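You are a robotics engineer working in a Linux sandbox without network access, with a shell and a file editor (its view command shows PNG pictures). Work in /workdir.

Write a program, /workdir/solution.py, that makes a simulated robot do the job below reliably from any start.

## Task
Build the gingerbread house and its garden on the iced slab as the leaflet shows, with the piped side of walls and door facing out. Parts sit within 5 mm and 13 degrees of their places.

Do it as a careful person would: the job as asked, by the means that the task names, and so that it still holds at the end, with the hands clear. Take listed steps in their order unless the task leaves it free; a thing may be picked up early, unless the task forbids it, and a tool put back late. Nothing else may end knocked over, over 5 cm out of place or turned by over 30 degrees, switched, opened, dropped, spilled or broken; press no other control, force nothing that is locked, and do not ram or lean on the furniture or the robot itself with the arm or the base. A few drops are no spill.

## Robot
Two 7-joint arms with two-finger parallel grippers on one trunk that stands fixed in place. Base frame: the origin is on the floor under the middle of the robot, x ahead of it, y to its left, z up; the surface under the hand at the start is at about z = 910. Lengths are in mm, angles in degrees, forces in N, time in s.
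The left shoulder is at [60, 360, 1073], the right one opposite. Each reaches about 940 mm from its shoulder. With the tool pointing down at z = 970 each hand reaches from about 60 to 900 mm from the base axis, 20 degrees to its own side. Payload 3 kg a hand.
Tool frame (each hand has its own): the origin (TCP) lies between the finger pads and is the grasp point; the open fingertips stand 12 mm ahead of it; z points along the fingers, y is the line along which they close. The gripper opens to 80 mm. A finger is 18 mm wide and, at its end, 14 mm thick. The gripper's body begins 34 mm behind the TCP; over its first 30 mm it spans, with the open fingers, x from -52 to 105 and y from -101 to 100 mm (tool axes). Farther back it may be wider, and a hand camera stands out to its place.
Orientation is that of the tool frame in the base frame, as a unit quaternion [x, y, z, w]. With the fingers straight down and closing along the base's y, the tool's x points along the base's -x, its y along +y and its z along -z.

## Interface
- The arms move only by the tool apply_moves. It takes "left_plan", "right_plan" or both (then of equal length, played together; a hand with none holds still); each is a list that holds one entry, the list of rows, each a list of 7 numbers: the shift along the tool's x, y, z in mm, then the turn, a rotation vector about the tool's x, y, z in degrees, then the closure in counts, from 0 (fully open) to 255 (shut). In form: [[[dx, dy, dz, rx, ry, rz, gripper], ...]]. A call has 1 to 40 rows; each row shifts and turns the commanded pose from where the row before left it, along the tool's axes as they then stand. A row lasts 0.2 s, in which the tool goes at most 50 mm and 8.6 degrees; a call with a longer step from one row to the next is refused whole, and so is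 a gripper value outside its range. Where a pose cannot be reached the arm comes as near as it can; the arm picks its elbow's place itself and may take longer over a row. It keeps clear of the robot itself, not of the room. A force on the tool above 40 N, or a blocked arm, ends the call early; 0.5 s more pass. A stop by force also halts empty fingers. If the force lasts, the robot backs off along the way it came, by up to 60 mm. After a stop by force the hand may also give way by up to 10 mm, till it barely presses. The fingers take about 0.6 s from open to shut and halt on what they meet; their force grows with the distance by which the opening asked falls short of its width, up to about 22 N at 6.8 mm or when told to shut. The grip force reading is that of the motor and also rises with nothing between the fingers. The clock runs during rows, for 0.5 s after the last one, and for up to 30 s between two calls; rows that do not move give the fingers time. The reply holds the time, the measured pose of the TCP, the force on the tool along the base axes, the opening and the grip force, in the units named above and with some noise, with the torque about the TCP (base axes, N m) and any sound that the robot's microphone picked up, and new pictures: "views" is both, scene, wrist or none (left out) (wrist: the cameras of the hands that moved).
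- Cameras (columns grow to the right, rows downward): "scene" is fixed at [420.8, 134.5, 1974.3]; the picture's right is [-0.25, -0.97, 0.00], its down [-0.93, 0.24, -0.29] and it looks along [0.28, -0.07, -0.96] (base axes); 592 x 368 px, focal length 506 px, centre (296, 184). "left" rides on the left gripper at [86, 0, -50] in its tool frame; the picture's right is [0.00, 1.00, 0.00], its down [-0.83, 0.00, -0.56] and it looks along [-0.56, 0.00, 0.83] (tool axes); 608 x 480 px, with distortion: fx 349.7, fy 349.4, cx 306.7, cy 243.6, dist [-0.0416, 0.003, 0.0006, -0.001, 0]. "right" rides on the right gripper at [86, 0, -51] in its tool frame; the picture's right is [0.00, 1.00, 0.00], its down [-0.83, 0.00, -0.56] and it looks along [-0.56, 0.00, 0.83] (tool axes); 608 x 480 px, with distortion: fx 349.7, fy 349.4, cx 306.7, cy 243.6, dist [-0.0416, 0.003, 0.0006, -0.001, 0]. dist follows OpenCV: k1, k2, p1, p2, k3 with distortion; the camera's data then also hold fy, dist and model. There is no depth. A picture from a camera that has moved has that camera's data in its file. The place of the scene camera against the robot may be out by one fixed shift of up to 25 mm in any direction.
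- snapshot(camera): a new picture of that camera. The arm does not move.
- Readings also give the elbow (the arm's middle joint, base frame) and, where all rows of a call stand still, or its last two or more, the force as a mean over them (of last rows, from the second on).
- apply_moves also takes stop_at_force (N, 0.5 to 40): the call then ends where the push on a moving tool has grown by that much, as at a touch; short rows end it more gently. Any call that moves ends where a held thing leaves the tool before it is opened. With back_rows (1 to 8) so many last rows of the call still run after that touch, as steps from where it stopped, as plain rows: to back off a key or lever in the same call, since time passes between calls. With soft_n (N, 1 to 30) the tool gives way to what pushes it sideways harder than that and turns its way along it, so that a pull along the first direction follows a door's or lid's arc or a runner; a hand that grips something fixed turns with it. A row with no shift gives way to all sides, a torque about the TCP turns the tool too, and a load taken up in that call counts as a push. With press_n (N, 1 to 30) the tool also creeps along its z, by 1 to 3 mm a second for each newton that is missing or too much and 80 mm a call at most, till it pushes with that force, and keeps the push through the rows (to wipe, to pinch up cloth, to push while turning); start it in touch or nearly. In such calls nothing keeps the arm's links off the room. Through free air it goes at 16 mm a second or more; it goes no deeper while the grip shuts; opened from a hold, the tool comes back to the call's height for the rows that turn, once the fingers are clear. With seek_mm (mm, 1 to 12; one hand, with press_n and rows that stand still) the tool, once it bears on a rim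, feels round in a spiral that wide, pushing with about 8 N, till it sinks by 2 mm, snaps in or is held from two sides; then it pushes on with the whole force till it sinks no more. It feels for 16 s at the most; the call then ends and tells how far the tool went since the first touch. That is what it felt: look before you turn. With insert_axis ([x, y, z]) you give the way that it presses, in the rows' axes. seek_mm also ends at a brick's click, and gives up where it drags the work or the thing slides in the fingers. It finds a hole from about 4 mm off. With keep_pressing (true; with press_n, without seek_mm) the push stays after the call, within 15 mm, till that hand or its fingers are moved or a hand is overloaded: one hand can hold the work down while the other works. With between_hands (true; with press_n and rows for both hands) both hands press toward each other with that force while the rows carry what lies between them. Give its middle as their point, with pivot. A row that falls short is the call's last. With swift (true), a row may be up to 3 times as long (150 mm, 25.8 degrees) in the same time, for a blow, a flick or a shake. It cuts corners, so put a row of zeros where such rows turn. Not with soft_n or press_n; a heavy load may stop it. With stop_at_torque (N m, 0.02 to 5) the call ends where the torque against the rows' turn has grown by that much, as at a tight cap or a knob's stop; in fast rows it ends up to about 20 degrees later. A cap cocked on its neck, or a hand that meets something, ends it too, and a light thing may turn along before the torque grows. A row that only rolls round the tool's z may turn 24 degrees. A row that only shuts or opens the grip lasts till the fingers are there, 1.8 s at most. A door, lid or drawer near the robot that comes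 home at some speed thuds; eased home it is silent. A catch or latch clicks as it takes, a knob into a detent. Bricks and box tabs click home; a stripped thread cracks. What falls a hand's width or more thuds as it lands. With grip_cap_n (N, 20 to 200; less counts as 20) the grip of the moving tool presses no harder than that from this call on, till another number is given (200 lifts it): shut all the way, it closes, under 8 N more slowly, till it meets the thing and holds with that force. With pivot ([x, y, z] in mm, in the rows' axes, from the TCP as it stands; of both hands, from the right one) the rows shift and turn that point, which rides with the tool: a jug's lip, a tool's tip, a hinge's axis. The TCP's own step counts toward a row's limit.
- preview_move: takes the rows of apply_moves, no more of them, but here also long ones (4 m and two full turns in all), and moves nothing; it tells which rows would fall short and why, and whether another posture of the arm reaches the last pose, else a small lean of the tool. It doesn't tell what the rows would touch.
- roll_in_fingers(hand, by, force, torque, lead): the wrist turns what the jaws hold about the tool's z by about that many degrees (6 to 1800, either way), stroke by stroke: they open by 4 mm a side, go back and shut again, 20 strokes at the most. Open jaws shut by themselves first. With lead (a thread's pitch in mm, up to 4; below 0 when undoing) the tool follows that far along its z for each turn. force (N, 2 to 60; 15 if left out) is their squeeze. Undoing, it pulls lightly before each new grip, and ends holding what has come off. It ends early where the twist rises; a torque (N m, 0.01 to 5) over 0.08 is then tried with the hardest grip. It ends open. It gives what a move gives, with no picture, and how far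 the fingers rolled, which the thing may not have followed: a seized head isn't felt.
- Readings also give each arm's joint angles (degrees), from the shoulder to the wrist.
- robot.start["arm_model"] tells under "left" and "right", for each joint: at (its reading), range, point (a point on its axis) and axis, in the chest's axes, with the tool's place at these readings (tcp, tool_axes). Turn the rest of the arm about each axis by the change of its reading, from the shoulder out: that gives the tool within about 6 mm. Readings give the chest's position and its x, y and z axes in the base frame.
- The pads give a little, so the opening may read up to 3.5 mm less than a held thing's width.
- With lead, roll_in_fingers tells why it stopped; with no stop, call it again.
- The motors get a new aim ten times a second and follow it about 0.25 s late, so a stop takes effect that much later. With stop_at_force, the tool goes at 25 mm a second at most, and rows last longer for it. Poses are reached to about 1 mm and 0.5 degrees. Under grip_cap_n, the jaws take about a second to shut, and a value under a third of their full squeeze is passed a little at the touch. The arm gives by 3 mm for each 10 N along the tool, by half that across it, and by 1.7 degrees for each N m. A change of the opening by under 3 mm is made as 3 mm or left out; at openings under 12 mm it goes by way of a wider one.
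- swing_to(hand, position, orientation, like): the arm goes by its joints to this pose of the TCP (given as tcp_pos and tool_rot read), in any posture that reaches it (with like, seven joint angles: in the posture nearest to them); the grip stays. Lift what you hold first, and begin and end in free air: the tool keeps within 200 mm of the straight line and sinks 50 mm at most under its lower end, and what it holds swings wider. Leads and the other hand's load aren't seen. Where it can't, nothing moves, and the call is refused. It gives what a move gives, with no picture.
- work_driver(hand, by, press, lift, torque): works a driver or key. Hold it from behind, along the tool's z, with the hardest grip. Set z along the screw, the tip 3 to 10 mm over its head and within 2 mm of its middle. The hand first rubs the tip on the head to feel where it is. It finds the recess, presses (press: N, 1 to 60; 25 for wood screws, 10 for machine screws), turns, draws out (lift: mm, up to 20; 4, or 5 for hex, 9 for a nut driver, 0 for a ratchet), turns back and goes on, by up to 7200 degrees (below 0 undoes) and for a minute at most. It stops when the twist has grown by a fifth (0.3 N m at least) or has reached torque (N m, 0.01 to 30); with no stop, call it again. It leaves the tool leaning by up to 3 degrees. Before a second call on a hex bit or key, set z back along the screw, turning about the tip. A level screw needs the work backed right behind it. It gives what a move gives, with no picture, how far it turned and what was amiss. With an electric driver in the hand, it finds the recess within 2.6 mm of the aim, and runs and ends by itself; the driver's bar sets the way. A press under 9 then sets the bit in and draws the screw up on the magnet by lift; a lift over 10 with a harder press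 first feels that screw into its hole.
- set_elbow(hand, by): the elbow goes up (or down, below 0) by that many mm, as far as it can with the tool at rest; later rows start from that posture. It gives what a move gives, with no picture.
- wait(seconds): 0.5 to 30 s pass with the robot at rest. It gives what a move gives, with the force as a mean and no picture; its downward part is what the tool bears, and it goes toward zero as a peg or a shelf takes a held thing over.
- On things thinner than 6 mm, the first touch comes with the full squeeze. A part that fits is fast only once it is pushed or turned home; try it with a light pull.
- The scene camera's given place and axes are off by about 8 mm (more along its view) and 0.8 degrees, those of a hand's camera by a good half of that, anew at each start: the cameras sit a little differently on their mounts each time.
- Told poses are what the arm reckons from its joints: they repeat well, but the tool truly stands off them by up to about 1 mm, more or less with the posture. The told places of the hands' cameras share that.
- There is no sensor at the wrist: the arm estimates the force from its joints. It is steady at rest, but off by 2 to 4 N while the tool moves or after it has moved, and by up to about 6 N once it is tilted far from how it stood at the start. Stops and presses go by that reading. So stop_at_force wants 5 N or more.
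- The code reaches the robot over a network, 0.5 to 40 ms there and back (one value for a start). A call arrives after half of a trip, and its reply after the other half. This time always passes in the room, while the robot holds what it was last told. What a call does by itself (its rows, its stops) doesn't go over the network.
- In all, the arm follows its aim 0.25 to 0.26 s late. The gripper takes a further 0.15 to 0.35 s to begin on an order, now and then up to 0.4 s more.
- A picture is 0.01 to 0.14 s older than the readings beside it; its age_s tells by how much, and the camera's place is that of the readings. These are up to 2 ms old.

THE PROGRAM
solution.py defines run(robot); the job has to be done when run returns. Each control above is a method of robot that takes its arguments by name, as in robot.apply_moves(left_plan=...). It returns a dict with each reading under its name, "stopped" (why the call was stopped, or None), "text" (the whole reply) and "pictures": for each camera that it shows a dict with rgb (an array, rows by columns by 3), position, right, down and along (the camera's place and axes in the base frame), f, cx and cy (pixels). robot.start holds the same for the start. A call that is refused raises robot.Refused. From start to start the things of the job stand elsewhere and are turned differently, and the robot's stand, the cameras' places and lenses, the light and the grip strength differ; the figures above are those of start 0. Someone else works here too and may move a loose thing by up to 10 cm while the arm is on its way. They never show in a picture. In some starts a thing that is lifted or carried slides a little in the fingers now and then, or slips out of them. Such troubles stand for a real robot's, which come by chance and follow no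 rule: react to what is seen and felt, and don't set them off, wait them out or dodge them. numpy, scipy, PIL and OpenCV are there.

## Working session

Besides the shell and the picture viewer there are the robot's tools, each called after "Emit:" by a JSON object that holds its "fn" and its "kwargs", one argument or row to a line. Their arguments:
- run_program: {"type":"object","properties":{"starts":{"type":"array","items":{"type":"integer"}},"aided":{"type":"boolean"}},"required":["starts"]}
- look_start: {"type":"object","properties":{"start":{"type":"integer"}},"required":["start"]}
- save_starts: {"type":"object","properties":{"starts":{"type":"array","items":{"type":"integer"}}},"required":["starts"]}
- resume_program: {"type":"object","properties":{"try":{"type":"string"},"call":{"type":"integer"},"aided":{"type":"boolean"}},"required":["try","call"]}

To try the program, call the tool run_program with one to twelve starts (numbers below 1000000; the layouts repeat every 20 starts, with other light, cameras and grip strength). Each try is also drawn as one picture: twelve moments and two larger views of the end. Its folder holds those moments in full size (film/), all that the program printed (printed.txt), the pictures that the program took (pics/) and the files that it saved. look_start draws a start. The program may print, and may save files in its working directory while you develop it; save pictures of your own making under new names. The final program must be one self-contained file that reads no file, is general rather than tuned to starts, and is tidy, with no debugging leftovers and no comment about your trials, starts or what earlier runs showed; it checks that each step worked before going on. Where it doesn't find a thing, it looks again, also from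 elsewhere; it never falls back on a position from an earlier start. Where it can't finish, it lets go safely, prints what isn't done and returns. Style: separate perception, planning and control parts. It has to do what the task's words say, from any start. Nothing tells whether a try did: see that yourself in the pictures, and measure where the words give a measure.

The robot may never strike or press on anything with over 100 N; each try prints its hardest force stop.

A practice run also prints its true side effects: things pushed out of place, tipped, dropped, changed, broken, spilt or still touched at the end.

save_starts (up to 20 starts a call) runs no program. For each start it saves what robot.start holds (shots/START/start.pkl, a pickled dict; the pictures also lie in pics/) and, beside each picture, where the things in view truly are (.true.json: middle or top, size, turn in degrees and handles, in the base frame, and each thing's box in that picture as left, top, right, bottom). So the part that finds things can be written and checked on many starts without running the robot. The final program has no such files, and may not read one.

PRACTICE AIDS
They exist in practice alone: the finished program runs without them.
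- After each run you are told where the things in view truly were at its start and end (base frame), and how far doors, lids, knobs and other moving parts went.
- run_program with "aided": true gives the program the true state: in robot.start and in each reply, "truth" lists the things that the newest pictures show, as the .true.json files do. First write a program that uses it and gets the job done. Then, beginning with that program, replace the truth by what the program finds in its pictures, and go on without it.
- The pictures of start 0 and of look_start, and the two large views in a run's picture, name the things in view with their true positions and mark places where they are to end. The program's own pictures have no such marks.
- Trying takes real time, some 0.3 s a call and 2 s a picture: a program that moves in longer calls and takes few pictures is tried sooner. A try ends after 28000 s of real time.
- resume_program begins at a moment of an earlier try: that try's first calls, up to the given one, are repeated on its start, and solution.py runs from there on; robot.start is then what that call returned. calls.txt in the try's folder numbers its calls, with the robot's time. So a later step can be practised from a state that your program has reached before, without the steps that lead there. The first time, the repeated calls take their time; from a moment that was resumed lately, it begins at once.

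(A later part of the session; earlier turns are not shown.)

```bash
cd /workdir; cat src/d_planning.py
```

```text
# --------------------------------------------------------------------------------------------
# Planning: reach, clearance, routes, viewpoints and grasps
# --------------------------------------------------------------------------------------------

DOWN = turn(y=180)
STANDOFF = 60.0
FULL_REACH = 712.0
UPPER_ARM, FOREARM, WRIST_OFFSET, WRIST_TO_TCP = 326.6, 392.8, 88.0, 207.0
HAND_BALLS = np.array([(0, y, -70, 45) for y in (-68, -23, 23, 68)]
                      + [(88, 0, -70, 32), (0, 0, -15, 45), (0, 0, -140, 55), (0, 0, -215, 62)], float)
UNDERSIDE = unit(box((-1, 0, 1), (-1, 0, 1), (-1,)))


class Posture:
    """How an arm stands, elbow up, for each of a stack of tool poses."""

    def __init__(self, shoulder, poses):
        self.poses = poses = np.reshape(poses, (-1, 4, 4))
        axis = poses[:, :3, 2]
        forearm = unit(poses[:, :3, 3] - WRIST_TO_TCP * axis - shoulder)
        for _ in range(4):
            outwards = unit(forearm - axis * dot(forearm, axis))
            wrist = poses[:, :3, 3] - WRIST_TO_TCP * axis - WRIST_OFFSET * outwards
            along, span = unit(wrist - shoulder), np.linalg.norm(wrist - shoulder, axis=1, keepdims=True)
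            above, length = unit(UP - along * along[:, 2:]), np.clip(span, 200, UPPER_ARM + FOREARM - 1)
            ahead = (UPPER_ARM ** 2 - FOREARM ** 2 + length ** 2) / (2 * length)
            rise = np.sqrt(UPPER_ARM ** 2 - ahead ** 2)
            slope = np.arctan2(rise, length - ahead) + np.radians(12.1)
            forearm = along * np.cos(slope) - above * np.sin(slope)
        elbow = shoulder + ahead * along + rise * above
        self.reach, self.bend = span[:, 0], angle_between(forearm, axis)
        self.swivel = angle_between(np.cross(forearm, axis), np.cross(above, along))
        roll = np.degrees(np.arctan2(dot(outwards, poses[:, :3, 1]), -dot(outwards, poses[:, :3, 0])))[:, 0]
        self.roll = (225 - np.sign(shoulder[1]) * roll) % 360 - 225
        self.links = np.stack([elbow + (wrist - elbow) * share for share in np.linspace(0, 1, 6)], 1)

    @property
    def strain(self):
        """Zero for an easy pose, growing towards the joints' ends, and infinite beyond them."""
        shares = np.array([(self.reach - 680) / (FULL_REACH - 680), (400 - self.reach) / 100, (40 - self.bend) / 32,
                           (self.bend - 140) / 25, (self.swivel - 60) / 50, (np.abs(self.roll + 45) - 120) / 35])
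        return np.where(shares.max(0) > 1, np.inf, 2 * (np.maximum(shares, 0) ** 2).sum(0))

    @property
    def underside(self):
        return np.concatenate([self.links[:, k, None] + 70 * UNDERSIDE for k in (3, 4, 5)], 1)

    def balls(self):
        """Centres and radii of balls that cover the arm."""
        centres = np.concatenate([self.links, apply(self.poses, HAND_BALLS[:, :3])], 1)
        return centres, np.r_[np.full(self.links.shape[1], 75), HAND_BALLS[:, 3]]

    def room_from(self, other):
        """For each pose, the distance to the nearest part of another arm's postures."""
        (mine, radii), (theirs, _) = self.balls(), other.balls()
        distances = np.linalg.norm(mine[:, None, :, None] - theirs[None, :, None], axis=-1)
        return (distances - radii[:, None] - radii).min((1, 2, 3))

    def forearm_room(self, other):
        """For each pose, the forearm's distance from another arm in its pose of the same index."""
        theirs, radii = other.balls()
        return (np.linalg.norm(self.links[:, :, None] - theirs[:, None], axis=-1) - 75 - radii).min((1, 2))


class HeightMap:
    """The heights that a travelling hand has to stay above: the things' tops with a margin."""

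    CELL, CORNER, SIZE = 4.0, np.array([0.0, -900.0]), (350, 450)

    def __init__(self, things, margin, lowest):
        tops = np.full(self.SIZE, -np.inf, np.float32)
        for thing in things:
            points = apply(thing.pose, thing.shape.cloud)
            np.maximum.at(tops, self.cells(points), points[:, 2])
        width = 2 * round(margin / self.CELL) + 1
        grown = cv2.dilate(tops, cv2.getStructuringElement(cv2.MORPH_ELLIPSE, (width, width)))
        self.heights = np.maximum(grown + margin, lowest)

    def cells(self, points):
        cells = np.clip(((points[..., :2] - self.CORNER) / self.CELL).astype(int), 0, np.subtract(self.SIZE, 1))
        return cells[..., 0], cells[..., 1]

    def lift(self, posture, points):
        """How far each pose has to rise for the arm, and points that ride on the tool, to be clear."""
        points = np.concatenate([apply(posture.poses, points), posture.underside], 1)
        return np.maximum((self.heights[self.cells(points)] - points[..., 2]).max(1), 0)


def hand_points(gap):
    cloud = hand_shape(10 * int(np.ceil(gap / 10))).cloud
    return cloud[cloud[:, 2] > -112]


def stride(a, b):
    """The length of a move, with a degree counted as five millimetres."""
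    step = untwist(inverse(a) @ b)
    return max(np.linalg.norm(step[:3]), 5 * np.linalg.norm(step[3:]))


def blend(a, b, share):
    return a @ twist(share * untwist(inverse(a) @ b))


def glide(shoulder, start, end):
    """Close poses from start to end in a straight line, rolling the way that the wrist can follow."""
    tilt = aligning(start[:3, 2], end[:3, 2])
    roll = untwist(inverse(tilt @ start) @ end)[5]
    paths = []
    for way in (roll, roll - np.copysign(360, roll)):
        shares = np.linspace(0, 1, int(max(stride(start, end), 5 * abs(way)) / 12) + 2)
        paths.append(np.array([placed_at(start[:3, 3] + share * (end - start)[:3, 3],
                                         twist(share * untwist(tilt)) @ start @ turn(z=share * way)) for share in shares]))
    return min(paths, key=lambda path: np.abs(np.diff(Posture(shoulder, path).roll)).max() > 180)


def eased(shoulder, path):
    """The path with the tool leaning outwards wherever the arm would not reach otherwise."""
    path = path.copy()
    for _ in range(40):
        for k in np.nonzero(Posture(shoulder, path).reach > FULL_REACH + 1)[0]:
            axis = unit(np.cross(path[k, :3, 3] - shoulder, UP))
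            path[k] = about(path[k, :3, 3], turn(*axis)) @ path[k]
    return path


def route(shoulder, start, end, points, heights):
    """A path that rises as far as needed, crosses over all that is in the way, and comes down."""
    path = glide(shoulder, start, end)
    for _ in range(3):
        levels = path[:, 2, 3] + heights.lift(Posture(shoulder, eased(shoulder, path)), points)
        path[:, 2, 3] = np.minimum(np.maximum.accumulate(levels), np.maximum.accumulate(levels[::-1])[::-1])
        steps = np.arange(len(path))
        path[:, 2, 3] = (path[:, 2, 3] - 12 * np.abs(steps[:, None] - steps)).max(1)
    rise, descent = glide(shoulder, start, path[0]), glide(shoulder, path[-1], end)
    return np.concatenate([[start], eased(shoulder, np.concatenate([rise[1:-1], path, descent[1:-1]])), [end]])


class Viewpoints:
    """The poses from which an arm's camera can look at a point, clear of the scene and the other arm."""

    def __init__(self, shoulder, point, distances, heights, other=None):
        grid = np.array(list(itertools.product(range(-180, 180, 15), range(25, 100, 10), distances, (0, -14, 14))))
        azimuth, depression = np.radians(grid[:, :2].T)
        sights = np.c_[np.cos(depression) * np.cos(azimuth), np.cos(depression) * np.sin(azimuth), -np.sin(depression)]
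        eyes = point - grid[:, 2:3] * sights
        poses = np.tile(np.eye(4), (len(grid), 1, 1))
        poses[:, :3, :3] = Rotation.from_euler("ZY", np.c_[grid[:, 0], 124 + grid[:, 1] + grid[:, 3]], True).as_matrix()
        poses[:, :3, 3] = eyes - poses[:, :3, :3] @ CAMERA_IN_TOOL[:3, 3]
        costs = Posture(shoulder, poses).strain + np.abs(grid[:, 3]) / 20
        keep = np.nonzero(np.isfinite(costs))[0]
        posture = Posture(shoulder, poses[keep])
        free = heights.lift(posture, hand_points(80)[::3]) <= 0
        keep = keep[free if other is None else free & (posture.room_from(other) > 35)]
        self.point, self.poses, self.eyes, self.costs = point, poses[keep], eyes[keep], costs[keep]

    def nearest(self, azimuth, depression):
        """The pose that looks most nearly in the given direction."""
        wish = apply(turn(z=azimuth) @ turn(y=depression), (1, 0, 0))
        askew = (np.degrees(np.arctan2(-self.poses[:, 0, 1], self.poses[:, 1, 1])) - azimuth + 180) % 360 - 180
        return self.poses[np.argmin(self.costs + angle_between(self.point - self.eyes, wish) / 6 + np.abs(askew) / 30)]

    def best_for(self, sights, start):
        """The pose whose pictures tell most about a thing's pose.

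        Each sight gives the thing at one of its stations, the other things, and another eye that sees it there.
        """
        known = [np.diag(np.array([5, 5, 5, 8, 8, 8]) ** -2.0) + information(*sight) for sight in sights]
        costs = self.costs + np.array([stride(start, pose) for pose in self.poses]) / 500
        lever = np.r_[1, 1, 1, np.full(3, np.radians(sights[0][0].shape.radius))] ** 2
        tried = []
        for k in np.argsort(costs):
            if len(tried) < 30 and all(np.linalg.norm(self.eyes[k] - self.eyes[j]) > 70 for _, j in tried):
                doubts = [np.diag(inverse(before + information(thing, others, self.eyes[k]))) @ lever
                          for before, (thing, others, _) in zip(known, sights)]
                tried.append((3 * np.log(doubts).mean() + costs[k], k))
        return self.poses[min(tried)[1]]


def information(thing, others, eye):
    """The normal matrix that a picture from eye would add to the fit of a thing's pose."""
    total = np.zeros((6, 6))
    for colour in thing.colours:
        local, across = outline(thing, colour, others, eye)
        pull = across / dot(across, across)
        slopes = np.c_[pull, np.radians(np.cross(local - thing.shape.middle, pull))]
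        total += slopes.T @ slopes
    return total


class Surroundings:
    """The things near some poses of a part, for exact checks of a hand's clearance."""

    def __init__(self, world, part, poses):
        things, middles, backdrop = world.scene(part), apply(poses, [part.shape.middle]), world.backdrop
        near = [thing for thing in things if np.linalg.norm(thing.middle - middles, axis=-1).min() < thing.shape.radius + 170]
        self.trays = [(inverse(thing.pose), thing.shape) for thing in near if not isinstance(thing, Part)]
        self.edges, self.points = (
            np.vstack([np.zeros((0, 3))] + [apply(thing.pose, thing.shape.cloud if of_parts else thing.shape.edges[0])
                                            for thing in near if isinstance(thing, Part) == of_parts])
            for of_parts in (False, True))
        self.backdrop, self.heights = backdrop, HeightMap(things, 10, TABLE + 20)

    def room(self, pose, gap):
        """The hand's distance from the surroundings, up to 8 mm; that from table and trays counts double."""
        corners = apply(pose, hand_shape(gap).corners)
        low = corners[corners[:, 2] < TABLE + 32]
        room = 2 * min([corners[:, 2].min() - TABLE]
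                       + [shape.distance(apply(back, low)).min() for back, shape in self.trays if len(low)])
        if room > 1:
            room = min(room, hand_room(pose, gap, self.points))
        return min(room, 2 * hand_room(pose, gap, self.edges)) if room > 1 else room

    def hindrance(self, shoulder, tools):
        """For each tool pose, the cost of the arm's strain and of its nearness to the scene and the leaflet."""
        posture = Posture(shoulder, tools)
        corners = apply(inverse(self.backdrop.pose) @ tools, hand_shape(40).corners)
        depths = -self.backdrop.shape.distance(corners.reshape(-1, 3)).reshape(len(tools), -1).min(1)
        costs = np.maximum(posture.strain, Posture(shoulder, shift(z=20) @ tools).strain) + np.maximum(depths, 0) / 10
        return np.where(self.heights.lift(posture, np.zeros((0, 3))) > 0, np.inf, costs)


def hand_room(pose, gap, points):
    """The hand's distance from points, counted up to 8 mm."""
    local = pose[:3, :3].T @ (points - pose[:3, 3]).T
    x, y, z = np.abs(local[0]), np.abs(local[1]), local[2]
    near = ((z < -26) & (((x < 31) & (y < 110)) | ((y < 27) & (x < 115)))) | ((z < 20) & (x < 19) & (y < gap / 2 + 34))
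    return hand_shape(gap).distance(local.T[near]).min(initial=8.0) if near.any() else 8.0


@dataclass
class Hold:
    """An arm's grip on a part at some pose, and the opening with which the fingers come or go."""
    cost: float
    arm: object
    grip: Grip
    part: np.ndarray
    gap: int

    @property
    def tool(self):
        return self.part @ self.grip.pose


class Station:
    """One end of a part's way: the poses that it may have there, each with a cost.

    Where it is picked up, it may be lying otherwise till the fingers shut.
    """

    def __init__(self, world, part, poses, costs, lying=None):
        self.part, self.poses, self.costs, self.lying = part, poses, costs, lying
        self.around = Surroundings(world, part, poses)

    @functools.cache
    def arm_costs(self, arm, grip):
        across = np.maximum(-self.poses[:, 1, 3] * np.sign(arm.shoulder[1]), 0) / 100
        return self.around.hindrance(arm.shoulder, self.poses @ grip.pose) + self.costs + across

    def best_hold(self, arm, grip, limit):
        """The hold with this arm and grip that is easiest and has most room, if one costs less than limit."""
        best, costs = None, self.arm_costs(arm, grip)
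        for k in np.argsort(costs):
            if not costs[k] < limit:
                break
            tool = self.poses[k] @ grip.pose
            own_points = apply(self.poses[k] if self.lying is None else self.lying, self.part.shape.cloud)
            shut_room = self.around.room(tool, round(grip.width))
            for play in (9, 6, 3.5):
                gap, cost = min(80, round(grip.width + 2 * play)), costs[k] + (9 - play) / 6
                needed = max(6 / (max(limit - cost, 0) + 1), 1)
                room = min(shut_room, 2 * hand_room(tool, gap, own_points)) if cost < limit and shut_room > needed else 0
                for step in (0, 15, 35, STANDOFF):
                    for way in (tool @ shift(z=-step), shift(z=step) @ tool)[:1 + bool(step)]:
                        room = min(room, self.around.room(way, gap)) if room > needed else room
                if room > needed:
                    limit = cost + max(6 / room - 1, 0)
                    best = Hold(limit, arm, grip, self.poses[k], gap)
        return best


def level(part):
    """A part's pose; one with several like sides is turned about its own axis so that its y axis lies most nearly level."""
    if part.kind.round:
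        return part.pose @ turn(z=heading(part.pose[2, :2]))
    return min(part.pose @ part.kind.symmetries, key=lambda pose: abs(pose[2, 1]))


def tip_towards(pose, direction):
    """The shift of a tool that brings the fingertips' foremost edge in a direction to where the TCP was."""
    return shift(-9 * np.sign(np.round(pose[:3, 0] @ direction, 3)), 0, -FINGERTIP)


def spare_grips(part):
    """Grips from above on the spans of a part as it lies; the shallower ones stop just short of the table."""
    grips, down = [], -level(part)[2, :3]
    for closing, width, point in part.kind.spans:
        towards = unit(down - closing * (down @ closing))
        for depth in (2.3, 6) * bool(towards @ down > 0.6):
            grips += [Grip(shift(*depth * towards) @ grip.pose @ tip_towards(grip.pose, towards), width, grip.cost)
                      for grip in pinches(closing, width, [point], range(-45, 46, 15), cost=4 - depth / 6, towards=towards)]
    return grips


def source_of(world, part):
    """Where a part is picked up. A lying rod swings into line as the fingers shut."""
    poses = level(part) @ part.kind.symmetries
    swings = (0, -12, 12, -24, 24) if part.kind is WAFERS else (0,)
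    return Station(world, part, np.concatenate([about(part.middle, turn(z=swing)) @ poses for swing in swings]),
                   np.repeat(np.abs(swings) / 4, len(poses)), part.pose)


def plan_transfer(arms, grips, source, target, limit=24.0):
    """The holds, at pick and put, with which one hand most easily takes a part from a source to a target."""
    options = [(grip.cost + source.arm_costs(arm, grip).min() + target.arm_costs(arm, grip).min(), arm, grip)
               for arm, grip in itertools.product(arms, grips)]
    best = None
    for bound, arm, grip in sorted(options, key=lambda option: option[0]):
        if bound >= limit:
            break
        pick = source.best_hold(arm, grip, limit - grip.cost - target.arm_costs(arm, grip).min())
        put = pick and target.best_hold(arm, grip, limit - grip.cost - pick.cost)
        if put:
            best, limit = [pick, put], grip.cost + pick.cost + put.cost - 0.3
    return best


@functools.cache
def room_between_hands(giving, taking):
    """How near two hands on one part come to each other while one arrives and the other leaves."""
    points, other = hand_points(giving.width + 18)[::3], hand_shape(min(80, round(taking.width + 18)))
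    return min(other.distance(apply(inverse(taking.pose @ shift(z=-come)) @ giving.pose @ shift(z=-go), points)).min()
               for come, go in ((0, 0), (30, 0), (STANDOFF, 0), (0, 30), (0, STANDOFF)))


def meeting(part, pick, put, spot, heights):
    """The cost and the part's pose for passing it from one hand to the other above a spot."""
    poses = ANY_TURNS @ shift(*-part.shape.middle)
    poses[:, :3, 3] += spot
    slants = np.array([angle_between((poses @ hold.grip.pose)[:, :3, 2], -UP) for hold in (pick, put)])
    poses, costs = poses[slants.max(0) < 110], ((slants / 60) ** 2).sum(0)[slants.max(0) < 110]
    if not len(poses):
        return np.inf, None
    poses[:, 2, 3] += np.max([heights.lift(Posture(hold.arm.shoulder, poses @ hold.grip.pose), hand_shape(80).corners)
                              for hold in (pick, put)], 0)
    for back in (0, 2 * STANDOFF):
        giver, taker = (Posture(hold.arm.shoulder, poses @ hold.grip.pose @ shift(z=-back)) for hold in (pick, put))
        room = np.minimum(giver.forearm_room(taker), taker.forearm_room(giver))
        costs = costs + (giver.strain + taker.strain) / 2 + np.maximum(60 - room, 0) / 10
    return costs.min(), poses[costs.argmin()]


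def plan_handover(arms, grips, source, target, spot, heights, limit=36.0):
    """The holds with which one hand picks a part up and gives it above a spot, and the other takes and puts it."""
    picks, puts = (list(filter(None, (station.best_hold(arm, grip, 16) for arm, grip in itertools.product(arms, choice))))
                   for station, choice in ((source, grips), (target, source.part.kind.grips)))
    pairs = [(pick.grip.cost + pick.cost + 2 * (put.grip.cost + put.cost), pick, put)
             for pick, put in itertools.product(picks, puts) if pick.arm is not put.arm]
    best = None
    for bound, pick, put in sorted(pairs, key=lambda pair: pair[0])[:600]:
        room = room_between_hands(pick.grip, put.grip) if bound < limit else 0
        if room > 5 and bound + 40 / room < limit:
            cost, pose = meeting(source.part, pick, put, spot, heights)
            if bound + 40 / room + cost < limit:
                give, take = (Hold(cost, hold.arm, hold.grip, pose, min(80, round(hold.grip.width + 18))) for hold in (pick, put))
                best, limit = [pick, give, take, put], bound + 40 / room + cost - 0.5
    return best


def seat_of(world, part):
    """Where a part may be let go in or just over its seat."""
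    seats, lifts = world.slab.pose @ part.seat @ part.kind.symmetries, (0, 2, 4, 6)
    return Station(world, part, np.concatenate([shift(z=lift) @ seats for lift in lifts]), np.repeat(lifts, len(seats)))


def settled(part, pose, trays):
    """A part's pose after it has sunk straight onto the tray or the table under its middle."""
    above = np.r_[apply(pose, part.shape.middle)[:2], TABLE + 100]
    surface = max(above[2] - cast(trays, above, above - UP[None])[0][0], TABLE)
    return shift(z=surface - apply(pose, part.shape.corners)[:, 2].min()) @ pose


def clearance(part, pose, things):
    """The least distance of a part at a pose from things, leaving out what it merely rests on."""
    points = apply(shift(z=3) @ pose, part.shape.cloud)
    return min((thing.shape.distance(apply(inverse(thing.pose), points)).min() for thing in things
                if np.linalg.norm(thing.middle - points[0]) < thing.shape.radius + 2 * part.shape.radius + 15), default=15)


def in_slabs_way(world, points, margin=0.0):
    """Whether any of the points lies on the slab or where it may be drawn to."""
    points = apply(inverse(world.slab.pose), points)[..., :2]
    return (np.abs(points - (-105, 0)) < np.add((225, 170), margin)).all(-1).any()


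def parking_for(world, part, rest, beside_slab=False):
    """Where a part may be let go lying in a given way: on a free spot of the board or near the table's front.

    A gumdrop may lean a little, since it then drops onto its foot.
    """
    others = [thing for thing in world.scene(part) if thing is not world.board]
    points = np.vstack([apply(thing.pose, thing.shape.cloud) for thing in others])
    zones = [apply(world.board.pose, box(range(-88, -57, 10), range(25, 160, 10), (0,)))] * int(part.shape.radius < 60)
    zones += [box((430,), range(y, y + 200, 20), (TABLE,)) for y in ((-320, 140) if beside_slab else (-200, 20))]
    leans = (0, 10, 20, 30) if part.kind in GUMDROP_KINDS.values() else (0,)
    goals, costs = [], []
    for spots in zones:
        spot = max(spots, key=lambda spot: np.linalg.norm((points - spot)[:, :2], axis=1).min())
        for yaw, lean in itertools.product(range(0, 360, 15), leans):
            goal = placed_at(spot, turn(z=yaw) @ turn(y=-lean) @ rest) @ shift(*-part.shape.middle)
            goals.append(shift(z=1) @ settled(part, goal, [world.board]))
            in_the_way = beside_slab and in_slabs_way(world, apply(goal, part.shape.corners), 10)
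            costs.append((lean / 15) ** 2 + max(12 - clearance(part, goals[-1], others), 0)
                         + max(3 - clearance(part, goals[-1], [world.board]), 0) * 5 + 100 * in_the_way)
    return Station(world, part, np.array(goals), np.array(costs))


def openness(arms, part, pose, obstacles):
    """How well a part lies for being taken, in mm: with room from the points that stand higher, and within easy reach."""
    points = apply(pose, part.shape.cloud)
    room = KDTree(obstacles[obstacles[:, 2] > points[:, 2].min() + 3, :2]).query(points[:, :2])[0].min()
    reach = min(np.linalg.norm(points.mean(0) - arm.shoulder) for arm in arms)
    return min(room, 70) - max(reach - 640, 0) / 3


def drag_moves(arms, world, part):
    """The level moves that bring a part into the open, over known table and past other things, best first."""
    others, trays = world.scene(part), [world.slab, world.rack, world.board]
    obstacles = np.vstack([apply(thing.pose, thing.shape.cloud) for thing in others])
    least, before = min(clearance(part, part.pose, others), 2) - 1.5, openness(arms, part, part.pose, obstacles)
    ups = [pose[:3, :3] @ rest[2, :3] for pose in part.pose @ part.kind.symmetries for rest in part.kind.rests]
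    flat = about(part.middle, aligning(max(ups, key=lambda up: up[2]), UP)) @ part.pose
    options = []
    for way in np.vstack([(tray.pose @ spins(24 if tray is world.slab else 4))[:, :3, 0] for tray in trays]):
        for length in range(10, 261, 10):
            end = settled(part, shift(*length * way) @ flat, trays)
            safe = np.abs(apply(np.array([end, part.pose]), [part.shape.middle])[:, 0, :2] - (650, 0)) / (230, 420)
            if safe[0].max() > max(safe[1].max(), 1) or clearance(part, shift(*length * way) @ part.pose, others) < least:
                break
            gain = openness(arms, part, end, obstacles) - before
            options += [(length / 8 - gain, length * way)] * bool(gain > 5)
    return [move for _, move in sorted(options, key=lambda option: option[0])]


def plan_stroke(arms, world, part, tools, move):
    """The arm, the tool pose (of the given ones) and the move with which shut fingertips come down and go along."""
    around = Surroundings(world, part, np.array([part.pose, shift(*move) @ part.pose]))
    costs = np.array([around.hindrance(arm.shoulder, tools) + around.hindrance(arm.shoulder, shift(*move) @ tools)
                      for arm in arms]) + np.arange(len(tools)) / 50
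    steps = [*np.linspace(0, 1, 6)[:, None] * move, 30 * UP, 60 * UP, move + 30 * UP]
    for a, t in zip(*np.unravel_index(np.argsort(costs, None), costs.shape)):
        if costs[a, t] < 20 and all(around.room(shift(*step) @ tools[t], 0) > 3 for step in steps):
            return arms[a], tools[t], move
    return None


def plan_drag(arms, world, part):
    """The stroke with which the fingertips, bearing on a part, drag it into the open."""
    cloud = apply(part.pose, part.shape.cloud)
    spots = (part.middle + box(*[np.array([0, -0.4, 0.4]) * part.shape.radius] * 2, (0,)))[:, :2]
    under = [cloud[np.linalg.norm(cloud[:, :2] - spot, axis=1) < 5] for spot in spots]
    tops = [np.r_[points[:, :2].mean(0), points[:, 2].max()] for points in under if len(points) > 3]
    tools = np.array([shift(*top) @ spin @ lean @ tip_towards(lean, -UP) for top in tops
                      for lean in (turn(y=180), turn(y=200), turn(y=160), turn(y=220)) for spin in spins(12)])
    strokes = (plan_stroke(arms, world, part, tools, move) for move in drag_moves(arms, world, part)[:40])
    return next(filter(None, strokes), None)


def plan_nudge(arms, world, part):
    """The stroke that pushes a part, which leans in its slot, back onto its foot."""
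    top = 0.8 * part.shape.corners[:, 2].max() * UP
    move = (apply(world.slab.pose @ part.seat, top) - apply(part.pose, top)) * (1, 1, 0)
    way = unit(move)
    start = apply(part.pose, top) - 100 * way
    start += (min(cast([part], start, start + way[None])[0][0], 100) - 9) * way
    leans = [turn(z=heading(way)) @ turn(y=tilt) @ spin for tilt in range(160, 119, -10) for spin in spins(2)]
    tools = np.array([shift(*start + aside * np.cross(way, UP)) @ lean @ tip_towards(lean, way)
                      for aside in (0, -8, 8) for lean in leans])
    return plan_stroke(arms, world, part, tools, move + 7.5 * way)


def footprint_room(tray, others, move):
    """The least distance from other things that a tray keeps while it slides by a level move."""
    points = np.vstack([apply(thing.pose, thing.shape.cloud) for thing in others])
    points = apply(inverse(tray.pose), points[points[:, 2] < TABLE + 25])
    low, high = tray.shape.corners.min(0)[:2], tray.shape.corners.max(0)[:2]
    steps = np.linspace(0, 1, 12)[:, None, None] * (move @ tray.pose[:3, :3])[:2]
    return np.maximum(low - points[:, :2] + steps, points[:, :2] - steps - high).max(2).min()


def plan_draw(tray, shoulder, point, reach, others):
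    """The shortest slide of a tray, clear of other things, that brings a point on it within reach of a shoulder."""
    moves = box(range(0, -241, -8), range(-32, 33, 8), (0,))
    excess = np.linalg.norm((apply(tray.pose, point) + moves - shoulder)[:, :2], axis=1) - reach
    costs = np.linalg.norm(moves * [1, 1.5, 1], axis=1) + 20 * np.maximum(excess, 0)
    wanted = min(footprint_room(tray, others, np.zeros(3)), 8)
    return moves[min(np.argsort(costs)[:100],
                     key=lambda k: costs[k] + 15 * max(wanted - footprint_room(tray, others, moves[k]), 0))]
```

```bash
cd /workdir; cat src/e_control.py
```

```text
# --------------------------------------------------------------------------------------------
# Control: the arms
# --------------------------------------------------------------------------------------------

HOVER = 20.0
GRIP_FORCE, NO_CAP, FIRM = 20.0, 200.0, 0.5
EASY_JOINTS = [0, -35, 0, 140, 0, 75, 0]


class Setback(Exception):
    """A step did not work; the message says what was seen or felt."""


class Slip(Setback):
    """The robot has felt a held thing leave the fingers."""


def paced(path, speed):
    """The poses, one for each row, that follow a path at up to speed mm a row, gently at both ends."""
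    marks = np.r_[0, np.cumsum([stride(a, b) for a, b in itertools.pairwise(path)])]
    poses, done = [], 0.0
    while done < marks[-1] - 0.01:
        done = min(done + min(speed, 7 + 0.7 * done, 4 + 0.4 * (marks[-1] - done)), marks[-1])
        k = np.searchsorted(marks, done)
        poses.append(blend(path[k - 1], path[k], (done - marks[k - 1]) / (marks[k] - marks[k - 1])))
    return poses


class Arm:
    """One arm with its hand and camera."""

    def __init__(self, rig, side):
        self.rig, self.side, self.camera, self.closure = rig, side, Camera(), 0
        start = rig.robot.start
        self.shoulder = np.add(start["chest position"], start["arm_model"][side]["point"][0])
        self.rest = shift(390, np.sign(self.shoulder[1]) * 500, TABLE + 260) @ DOWN
        self.hand = Thing("hand", hand_shape(80))
        self.read(start)

    @property
    def pose(self):
        return self.hand.pose

    @property
    def posture(self):
        return Posture(self.shoulder, self.pose)

    def read(self, reply):
        self.gap, self.force = reply[f"{self.side}_finger_gap"], np.array(reply[f"{self.side}_wrist_force"])
        self.grip_force, self.joints = reply[f"{self.side}_finger_force"], np.array(reply[f"{self.side}_joint angles"])
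        pose = shift(*reply[f"{self.side}_tcp_pos"])
        pose[:3, :3] = Rotation.from_quat(reply[f"{self.side}_tool_rot"]).as_matrix()
        self.hand.pose, self.hand.shape = pose, hand_shape(round(self.gap))

    def play(self, poses, **options):
        """Plays one row for each pose, counted from where the tool is. Returns why it stopped early, or None."""
        stopped, last = None, self.pose
        while poses and not stopped:
            chunk, poses = poses[:40], poses[40:]
            rows = [[*map(float, untwist(inverse(a) @ b)), self.closure] for a, b in itertools.pairwise([last, *chunk])]
            reply, last = self.rig.call("apply_moves", **{f"{self.side}_plan": [rows]}, **options), chunk[-1]
            stopped = reply["stopped"] or ("out of reach" if "out of reach" in reply["text"] else None)
        return stopped

    def follow(self, path, speed):
        """Follows a path through free air to its end."""
        stopped = self.play(paced([self.pose, *path], speed) + [path[-1]])
        if not stopped and stride(self.pose, path[-1]) > 5:
            stopped = self.play(paced([self.pose, path[-1]], speed) + [path[-1]])
        if stopped and "left the tool" in stopped:
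            raise Slip(f"the {self.side} hand has lost its hold")
        if stopped or stride(self.pose, path[-1]) > 8:
            raise Setback(f"the {self.side} arm did not arrive ({stopped or 'it fell short'})")

    def feel_way(self, pose, speed=3.0, force=8.0):
        """Goes slowly straight to a pose, unless it meets something. Returns how far it stays short."""
        self.play(paced([self.pose, pose], speed) + [pose], stop_at_force=force)
        return np.linalg.norm((pose - self.pose)[:3, 3])

    def settle(self, pose, point, tolerance=0.25):
        """Takes a pose so exactly that a point in the tool frame is within tolerance, sideways."""
        self.follow([pose], 6)
        for _ in range(4):
            error = apply(pose, point) - apply(self.pose, point)
            if np.linalg.norm(error[:2]) < tolerance:
                break
            self.follow([shift(*0.8 * error[:2]) @ self.pose], 6)

    def back_off(self):
        """Draws the fingers straight back from what lies between them."""
        self.follow([self.pose @ shift(z=-STANDOFF)], 10)

    def rise(self, height):
        """Goes straight up by a height, or as much of it as the arm reaches."""
        self.play(paced([self.pose, shift(z=height) @ self.pose], 10))

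    def press(self, pose, force=17.0):
        """Goes down towards a pose till the fingertips touch, and then bears on what they touch."""
        self.feel_way(pose, 1.2, 6)
        for _ in range(8):
            if self.force[2] > force:
                return
            self.play([shift(z=-np.clip((force - self.force[2]) / 3, 1, 3)) @ self.pose] * 3)
        raise Setback("the fingertips find nothing to bear on")

    def set_opening(self, gap):
        """Takes the fingers to a width, or as far as what lies between them allows, and waits till they rest."""
        self.closure, cap = round(255 * (1 - gap / 80)), NO_CAP if gap else GRIP_FORCE
        for _ in range(5):
            before = self.gap
            if not self.play([self.pose], grip_cap_n=cap) and (abs(self.gap - before) < 0.4 or self.gap > 79):
                return

    def holds(self, width, least=0.2):
        """Whether the fingers bear on something of about this width with at least a given force."""
        forces = []
        while len(forces) < 4 and sum(forces) < 4:
            self.play([self.pose])
            forces.append(self.grip_force)
        return np.mean(forces) > least and -4.5 < self.gap - width < 2.5

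    def grasp(self, width, squeeze):
        """Shuts the fingers, or squeezes a soft part, anew and a little tighter if it gives. Returns whether they hold."""
        opening = width - squeeze if squeeze else 0
        self.set_opening(opening)
        for _ in range(3 if squeeze else 0):
            if self.holds(width, FIRM):
                return True
            opening = min(opening, self.gap - 0.9)
            self.set_opening(width + 3.5)
            self.set_opening(opening)
        return self.holds(width, FIRM)


class Rig:
    """Both arms, kept out of each other's way."""

    def __init__(self, robot, world):
        self.robot, self.world = robot, world
        self.arms = self.left, self.right = Arm(self, "left"), Arm(self, "right")
        self.lowest = TABLE + 150

    def call(self, control, **arguments):
        """Uses one of the robot's controls and takes in the readings."""
        try:
            reply = getattr(self.robot, control)(**arguments)
        except self.robot.Refused as refusal:
            raise Setback(f"the robot refused: {refusal}") from refusal
        for arm in self.arms:
            arm.read(reply)
        return reply

    def other(self, arm):
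        return self.right if arm is self.left else self.left

    def idle_arms(self):
        return [arm for arm in self.arms if not self.world.load(arm.hand)]

    def nearer_arm(self, point):
        return min(self.idle_arms(), key=lambda arm: np.linalg.norm(point - arm.shoulder))

    def heights(self, margin):
        world = self.world
        things = [thing for thing in [*world.scene(), world.backdrop]
                  if thing.known and thing.carrier not in (self.left.hand, self.right.hand)]
        return HeightMap(things, margin, self.lowest)

    def bulk(self, arm):
        """Points in the tool frame that cover the hand and what it holds."""
        load = [apply(part.local, part.shape.cloud) for part in self.world.load(arm.hand)]
        return np.vstack([hand_points(min(arm.gap, 80)), *load])

    def path_to(self, arm, target):
        return route(arm.shoulder, arm.pose, target, self.bulk(arm), self.heights(22 if arm in self.idle_arms() else 14))

    def room_on_way(self, arm, poses):
        """How near an arm comes to the other one, as that stands, at some poses."""
        return Posture(arm.shoulder, poses).room_from(self.other(arm).posture).min()

    def go(self, arm, target):
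        """Takes the hand, and what it holds, over everything on the table to a pose."""
        if stride(arm.pose, target) >= 1:
            arm.follow(self.path_to(arm, target), 40 if arm in self.idle_arms() else 24)

    def travel(self, arm, target):
        """Goes to a pose; an idle arm in the way gives way."""
        if stride(arm.pose, target) < 1:
            return
        other = self.other(arm)
        if arm in self.idle_arms() and abs(arm.joints[2]) > 45:
            self.raise_elbow(arm)
        self.make_way(arm, self.path_to(arm, target))
        try:
            self.go(arm, target)
        except Slip:
            raise
        except Setback:
            if other not in self.idle_arms() or stride(other.pose, other.rest) < 10:
                raise
            self.withdraw(other)
            self.go(arm, target)

    def retreat(self, arm):
        """Where a hand is out of the other's way: at rest, or with a load on its own side near the table's front."""
        if arm in self.idle_arms():
            return arm.rest
        pose = placed_at((450, np.sign(arm.shoulder[1]) * 200, TABLE + 100), DOWN)
        return shift(z=self.heights(14).lift(Posture(arm.shoulder, pose), self.bulk(arm))[0]) @ pose

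    def withdraw(self, arm):
        """Takes a hand out of the other's way. If the other arm bars the way back, that one goes first."""
        other = self.other(arm)
        mine, theirs = (self.room_on_way(each, self.path_to(each, self.retreat(each))) for each in (arm, other))
        if mine < min(25, theirs - 15):
            self.go(other, self.retreat(other))
        try:
            self.go(arm, self.retreat(arm))
        except Slip:
            raise
        except Setback:
            self.go(other, self.retreat(other))
            self.go(arm, self.retreat(arm))

    def make_way(self, arm, poses):
        if self.other(arm) in self.idle_arms() and self.room_on_way(arm, poses) < 25:
            self.withdraw(self.other(arm))

    def raise_elbow(self, arm):
        """Brings an arm whose elbow has wandered to the side back to its usual posture, at its place of rest."""
        with contextlib.suppress(Setback):
            self.withdraw(arm)
        self.call("swing_to", hand=arm.side, position=arm.rest[:3, 3].tolist(), like=EASY_JOINTS,
                  orientation=Rotation.from_matrix(arm.rest[:3, :3]).as_quat().tolist())

    def shot(self, arm, picture=None):
        """A new picture of an arm's camera, or a given one, with the hands as they stand."""
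        picture = picture or self.robot.snapshot(camera=arm.side)["pictures"][arm.side]
        return Shot(picture, arm.camera, [Thing("hand", each.hand.shape, pose=each.pose) for each in self.arms])

    def viewpoints(self, arm, point, distances, avoided=None):
        """Where an arm can look at a point from, clear of the given poses of the other arm."""
        other = self.other(arm)
        if avoided is None:
            avoided = other.rest if other in self.idle_arms() else other.pose
        views = Viewpoints(arm.shoulder, point, distances, self.heights(22), Posture(other.shoulder, avoided))
        if not len(views.poses):
            raise Setback(f"the {arm.side} camera cannot get a view")
        return views

    def look_from(self, arm, pose):
        self.travel(arm, pose)
        if arm.closure:
            arm.set_opening(80)
        return self.shot(arm)

    def look_at(self, arm, point, distance, azimuth, depression):
        """A picture of a point from about the given side, counted from the way that the arm points."""
        views = self.viewpoints(arm, point, (distance, 1.25 * distance))
        return self.look_from(arm, views.nearest(heading(point - arm.shoulder) + azimuth, depression))
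```

```bash
cd /workdir; cat src/f_finding.py
```

```text
# --------------------------------------------------------------------------------------------
# Perception with the arms: finding things and measuring where they are
# --------------------------------------------------------------------------------------------

LIKELY, SURE = 0.6, 0.75


def yaws(limit, step, around=0.0):
    return [turn(z=around + angle) for angle in np.arange(-limit, limit + 0.1, step)]


def resting_height(shape, orientation):
    """How high the middle of a shape lies above the surface that it rests on."""
    return -apply(orientation, shape.corners - shape.middle)[:, 2].min()


def different_looking(turns, kind, tolerance):
    """Those of the orientations in which a sort of part does not look as in an earlier one."""
    kept = np.zeros((0, 4, 4))
    for orientation in turns:
        if (np.abs(orientation @ kind.symmetries - kept[:, None])[..., :3].max((2, 3)) > tolerance).all():
            kept = np.concatenate([kept, [orientation]])
    return kept


@functools.cache
def lying_turns(kind):
    """For each way that a part can lie, its orientations at all headings."""
    step = 7.5 if kind.shape.radius > 50 else 15 if kind.shape.radius > 20 else 30
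    return [(rest, different_looking(spins(round(360 / step)) @ rest, kind, 0.05)) for rest in kind.rests]


def confusions(kind):
    """The moves after which a sort of part looks much the same: turned over, or one band farther along."""
    if kind in (STICKS, WAFERS):
        return [shift(z=-11), shift(z=11)]
    flips = different_looking([turn(), turn(x=180), turn(y=180), turn(z=180)], kind, 0.05)[1:]
    return [about(kind.shape.middle, flip) for flip in flips]


@functools.cache
def pinched(kind, grip):
    """The shape of a sort of part in a grip, which presses it together by about three per cent."""
    line, middle = grip.pose[:3, 1], grip.pose[:3, 3]
    return Shape([(colour, corners - 0.028 * np.outer((corners - middle) @ line, line))
                  for colour, corners in kind.shape.pieces], kind.shape.bevel)


def distinct(candidates):
    """Of scored poses, best first, those that do not lie where a better one does."""
    kept = []
    for score, pose in candidates:
        if all(np.linalg.norm((pose - other)[:2, 3]) > 70 for _, other in kept):
            kept.append((score, pose))
    return kept


def misfit(part, pose):
    """How far a part is from a pose, in mm and degrees, allowing for its symmetries."""
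    errors = inverse(pose) @ part.pose @ part.kind.symmetries
    angles = np.degrees(Rotation.from_matrix(errors[:, :3, :3]).magnitude())
    error, middle = errors[angles.argmin()], part.shape.middle
    angle = angle_between(error[:3, 2], UP) if part.kind.round else angles.min()
    return np.linalg.norm(apply(error, middle) - middle), angle


def seated(part, slab):
    distance, angle = misfit(part, slab.pose @ part.seat)
    return distance < 3.5 and angle < 9


def leaning(part, slab):
    """Whether a part's foot is in its slot, as it should be, while its top has tipped to one side."""
    seat = slab.pose @ part.seat
    return stride(shift(*seat[:3, 3]), shift(*part.pose[:3, 3])) < 6 and misfit(part, seat)[1] < 25 and seat[2, 2] > 0.99


class Finder:
    """Keeps the world's poses up to date from the hand cameras."""

    TILES = box((480, 700, 920), range(-550, 551, 220), (0,))

    def __init__(self, rig):
        self.rig, self.world = rig, rig.world

    def survey(self):
        """Calibrates both cameras on the slab and finds the trays and all loose parts."""
        rig, world = self.rig, self.world
        first = [rig.shot(arm, rig.robot.start["pictures"][arm.side]) for arm in rig.arms]
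        self.find_slab(first)
        world.backdrop.pose = world.slab.pose
        shots = self.calibrate(rig.left, first[0]) + self.calibrate(rig.right, first[1])
        fit([Unknown(world.slab, [3, 3, 0, 0, 0, 1], world.slab.pose)], shots, [world.slab], (2.5, 2), calibrate=True)
        rack_shots = self.find_tray(world.rack, rig.left, apply(world.slab.pose, (-60, 330, 0)))
        self.tell_gables_apart(rack_shots)
        shots += first + rack_shots + self.find_tray(world.board, rig.right, apply(world.slab.pose, (-60, -300, 0)))
        for part in world.parts:
            found = [] if part.known else self.candidates(part, shots, self.TILES, 115)
            if found and found[0][0] > 0.7:
                part.pose = found[0][1]
        rig.lowest = TABLE + 50

    def find_slab(self, shots):
        """Finds the slab's pattern of slots in the given pictures, or else in new ones."""
        slab, height = self.world.slab, TABLE + SLAB_HEIGHT / 2
        guess = slab.middle if slab.known else np.array([700.0, 0.0, height])
        others = [thing for thing in self.world.scene(slab) if thing.carrier is not slab]
        lookouts = itertools.product(((0, 0, 0), (0, 200, 0), (0, -200, 0), (-150, 0, 0)), self.rig.idle_arms())
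        for step, arm in [(None, None), *lookouts]:
            if arm:
                shots = [self.rig.look_at(arm, guess + step, 380, 0, 65)]
            centre = np.r_[guess[:2], height]
            slab.pose = sweep(SLAB, "dark", Clues(shots, others), centre, yaws(40, 2), 240, cell=2.5)[0][1]
            if fit([Unknown(slab, [20, 20, 0, 0, 0, 5], slab.pose)], shots, self.world.scene(), (10, 6, 4, 3)) > 0.4:
                return
        raise Setback("the slab is not to be seen")

    def follow(self, tray, shots):
        """Updates a tray's pose from pictures that should show it, or else finds it anew. Returns how far it has moved."""
        before = tray.pose
        if fit([Unknown(tray, [3, 3, 0, 0, 0, 1.5], before)], shots, self.world.scene(), (6, 3, 2)) < 0.6:
            tray.pose = before
            if tray is self.world.slab:
                self.find_slab(shots)
            else:
                self.refind(tray, self.rig.nearer_arm(tray.middle))
        return stride(before, tray.pose)

    def calibrate(self, arm, first):
        """Learns how a camera sits on its hand from views all round the slab, and its white from the icing."""
        slab = self.world.slab
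        for _ in range(3):
            middle = apply(slab.pose, (-42, 0, 0))
            shots = [self.rig.look_at(arm, middle, 290, *side) for side in ((-90, 62), (0, 38), (0, 80), (90, 62))]
            unknown = Unknown(slab, [10, 10, 0, 0, 0, 3], slab.pose)
            fit([unknown], [first, *shots], [slab], (12, 8, 4, 2.5, 2), calibrate=True)
            if all(match.matched >= 0.6 * match.expected for match in unknown.matches):
                break
            first, arm.camera.mount.value = shots[-1], np.zeros(6)
            self.find_slab([first])
        else:
            raise Setback(f"the {arm.side} camera's pictures of the slab do not agree")
        icing = apply(slab.pose, box(range(-160, 80, 10), range(-125, 130, 10), (0,)))
        white = np.median(np.vstack([sample(shot.rgb, pixels[None, shot.shows(pixels)])[0]
                                     for shot in shots for pixels in [shot.project(icing)]]), 0)
        arm.camera.gains = np.float32(white.mean() / white)
        return shots

    def find_tray(self, tray, arm, guess):
        """Finds the rack or the board with the parts that it holds. Returns the pictures."""
        world = self.world
        parts = world.load(tray) if tray.known else [p for p in world.parts if p.tray is tray and p.home is not None]
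        places = [part.local if tray.known else part.home for part in parts]
        pieces = [(colour, apply(place, corners)) for part, place in zip(parts, places) for colour, corners in part.shape.pieces]
        laden = Thing(tray.name, Shape(tray.shape.pieces + pieces), ("wood", "brown", "green"))
        others = [thing for thing in world.scene(tray) if thing.carrier is not tray]
        centre, shots = np.r_[guess[:2], TABLE + resting_height(tray.shape, turn())], []
        for azimuth in (0, -50, 50, 0):
            shots.append(self.rig.look_at(arm, centre, 330, azimuth, 70))
            laden.pose = sweep(tray.shape, "wood", Clues(shots[-1:], others), centre, yaws(36, 3), 180, cell=3, rim=15)[0][1]
            centre = apply(laden.pose, tray.shape.middle)
            shots.append(self.rig.look_at(arm, centre, 300, azimuth + 40 * np.sign(arm.shoulder[1]), 55))
            if fit([Unknown(laden, [10, 10, 0, 0, 0, 4])], shots[-2:], others, (14, 8, 4, 3)) > 0.4:
                tray.pose = laden.pose
                for part, place in zip(parts, places):
                    part.carrier, part.local = tray, place
                return shots
        raise Setback(f"the {tray.name} is not to be seen")

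    def refind(self, tray, arm):
        """Updates the pose of the slab, the rack or the board."""
        if tray is self.world.slab:
            self.follow(tray, [self.rig.look_at(arm, tray.middle, 300, 0, 65)])
        else:
            self.find_tray(tray, arm, tray.middle)

    def tell_gables_apart(self, shots):
        plain, starred = self.world.parts[:2]
        piping = [np.mean([sample(shot.cue("piping"), shot.project(apply(gable.pose, STAR))[None]) for shot in shots[-2:]])
                  for gable in (plain, starred)]
        if piping[0] > piping[1] + 0.15:
            plain.local, starred.local = starred.local, plain.local

    def candidates(self, part, shots, centres, radius):
        """Scored poses of a part, lying in any way near the centres, best first."""
        clues, found = Clues(shots, self.world.scene(part)), []
        for centre, (rest, turns) in itertools.product(centres, lying_turns(part.kind)):
            middle = np.r_[centre[:2], TABLE + resting_height(part.shape, rest) + 10]
            found += sweep(part.shape, part.colours[0], clues, middle, turns, radius, (-10, -4, 2, 8))[:3]
        return sorted(found, key=lambda result: -result[0])

    def tumbled(self, part, shots, centre):
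        """The likeliest poses of a part near a centre, where it may lean on something in any way."""
        clues, colour, found = Clues(shots, self.world.scene(part)), part.colours[0], []
        turns = different_looking(ANY_TURNS, part.kind, 0.15)
        for _, pose in sweep(part.shape, colour, clues, centre, turns, 45, range(-20, 41, 10), cell=2.5)[:15]:
            nearby = [turn(*step) @ pose for step in box(*[(-8, 0, 8)] * 3)]
            found.append(sweep(part.shape, colour, clues, apply(pose, part.shape.middle), nearby, 9, range(-8, 9, 4))[0])
        return [pose for _, pose in sorted(found, key=lambda result: -result[0])[:8]]

    def tried(self, part, shots, guess):
        part.pose = guess
        unknown = Unknown(part, [6, 6, 4, 4, 4, 8])
        fit([unknown], shots, self.world.scene(), (10, 6, 3, 2))
        return unknown

    def recognise(self, part, shots, guesses):
        """Fits guessed poses, and those that look much like the best. Returns the support of the one it takes."""
        best = max((self.tried(part, shots, guess) for guess in guesses), key=lambda unknown: unknown.merit)
        for _ in range(3):
            rival = max((self.tried(part, shots, best.pose @ move) for move in confusions(part.kind)),
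                        key=lambda unknown: unknown.merit)
            if rival.merit < best.merit + 5:
                break
            best = rival
        part.pose = best.pose
        return best.support

    def inspect(self, part):
        """Looks closely at the place where a part is thought to be. Returns the pictures, if it is there."""
        thought, point, arm = part.pose, part.middle, self.rig.nearer_arm(part.middle)
        shots = [self.rig.look_at(arm, point, 190, *side) for side in ((-40, 55), (40, 55))]
        support = self.recognise(part, shots, [thought]) if part.carrier else 0
        if support > SURE or (support > LIKELY and stride(thought, part.pose) < 12):
            return shots
        shots.append(self.rig.look_at(arm, point, 190, 0, 85))
        lying = self.candidates(part, shots, [point], 50)
        tipped = thought @ spins(8) @ turn(y=12) @ inverse(spins(8))
        support = self.recognise(part, shots, [thought, *tipped, *[pose for _, pose in lying[:7]]])
        if support <= SURE and lying[0][0] > 0.5:
            guesses = self.tumbled(part, shots, apply(lying[0][1], part.shape.middle))
            support = self.recognise(part, shots, [part.pose, *guesses])
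        if support > LIKELY and part.middle[2] > TABLE:
            if np.linalg.norm(part.middle - point) > 15:
                part.put_on(None)
            return shots
        part.pose = thought
        return None

    def locate(self, part):
        """Finds out exactly where a part is, searching if need be. Returns the pictures that show it."""
        carrier = part.carrier
        shots = part.known and self.inspect(part)
        if not shots and carrier:
            self.refind(carrier, self.rig.nearer_arm(carrier.middle))
            shots = self.inspect(part)
        return shots or self.search(part)

    def search(self, part):
        """Looks over the table for a part, beginning where it was last."""
        start = (part if part.known else part.tray).middle
        spots = [np.r_[start[:2], TABLE + 15], *sorted(box((560, 800), (-420, -140, 140, 420), (TABLE + 15,)),
                                                     key=lambda spot: np.linalg.norm(spot - start))]
        for spot in spots:
            part.forget()
            arm = self.rig.nearer_arm(spot)
            shots = [self.rig.look_at(arm, spot, 320, *side) for side in ((-45, 60), (0, 80), (45, 60))]
            for score, pose in distinct(self.candidates(part, shots, spot + box((-90, 90), (-90, 90), (0,)), 95))[:2]:
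                part.pose = pose
                found = score > 0.5 and np.linalg.norm(part.middle - arm.shoulder) < 920 and self.inspect(part)
                if found:
                    return found
        part.forget()
        raise Setback("it is nowhere to be seen")

    def confirm(self, part, shots, shot):
        """Refines a part's pose with one more picture, which must still show it there."""
        unknown = Unknown(part, [3, 3, 3, 3, 3, 5])
        fit([unknown], [*shots, shot], self.world.scene(), (5, 3, 2))
        latest = [match for match in unknown.matches if match.shot is shot]
        if sum(match.matched for match in latest) < 0.4 * sum(match.expected for match in latest):
            raise Setback("it is no longer where it was")

    def measure(self, part, grip, holder, watcher, doubt):
        """Measures a held part against the slab, with the holder's camera and the other one.

        The pads leave it free only to slide and turn between them, by about doubt mm and degrees;
        a larger slide is believed only if it explains much more. Returns whether the part was seen.
        """
        shots, slab, scene = [self.rig.shot(watcher), self.rig.shot(holder)], self.world.slab, self.world.scene()
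        before = twist(untwist(part.local @ grip.pose) * [1, 0, 1, 0, 1, 0]) @ inverse(grip.pose)
        slides = [twist([x, 0, z, 0, angle, 0]) @ before for x, z, angle in box((0, -8, 8), (0, 8), (0, -15, 15))]
        slab_before, part.shape, best = slab.pose, pinched(part.kind, grip), None
        for guess in [before, *slides, inverse(grip.pose)]:
            part.local, slab.pose = guess, slab_before
            if best:
                doubt = 3.0
                fit([Unknown(part, [8, 0, 8, 0, 15, 0], holder.pose)], shots[:1], scene, (12, 8, 4))
            held = Unknown(part, [doubt, 0.5, doubt, 0.6, 1.5 * doubt, 0.6], holder.pose)
            ground = Unknown(slab, [1, 1, 0, 0, 0, 0.3], slab.pose)
            support = fit([held, ground], shots, scene, (8, 4, 2.5, 2))
            possible = apply(inverse(slab.pose) @ part.pose, part.shape.corners)[:, 2].min() > -SLOT_DEPTH - 3
            if not best or (possible and support > LIKELY and held.matched > 1.15 * best[0].matched + 8):
                best = held, ground
            if best[0].support > SURE or best[0].expected - best[0].matched < 15:
                break
        (held, ground), part.shape = best, part.kind.shape
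        part.local, slab.pose = before, slab_before
        if ground.refuted:
            raise Setback("the slab is no longer where it was")
        if not held.refuted:
            part.pose, slab.pose = held.pose, ground.pose
        return not held.refuted

    def in_place(self, part, shots):
        """Whether pictures agree with a part sitting in its place on the slab."""
        slab, before = self.world.slab, part.pose
        unknown = Unknown(part, [2, 2, 2, 4, 4, 4])
        part.put_on(None)
        fit([unknown, Unknown(slab, [1, 1, 0, 0, 0, 0.3], slab.pose)], shots, self.world.scene(), (6, 4, 2.5, 2))
        part.pose = before if unknown.refuted else unknown.pose
        part.put_on(slab)
        return not unknown.refuted and seated(part, slab)
```

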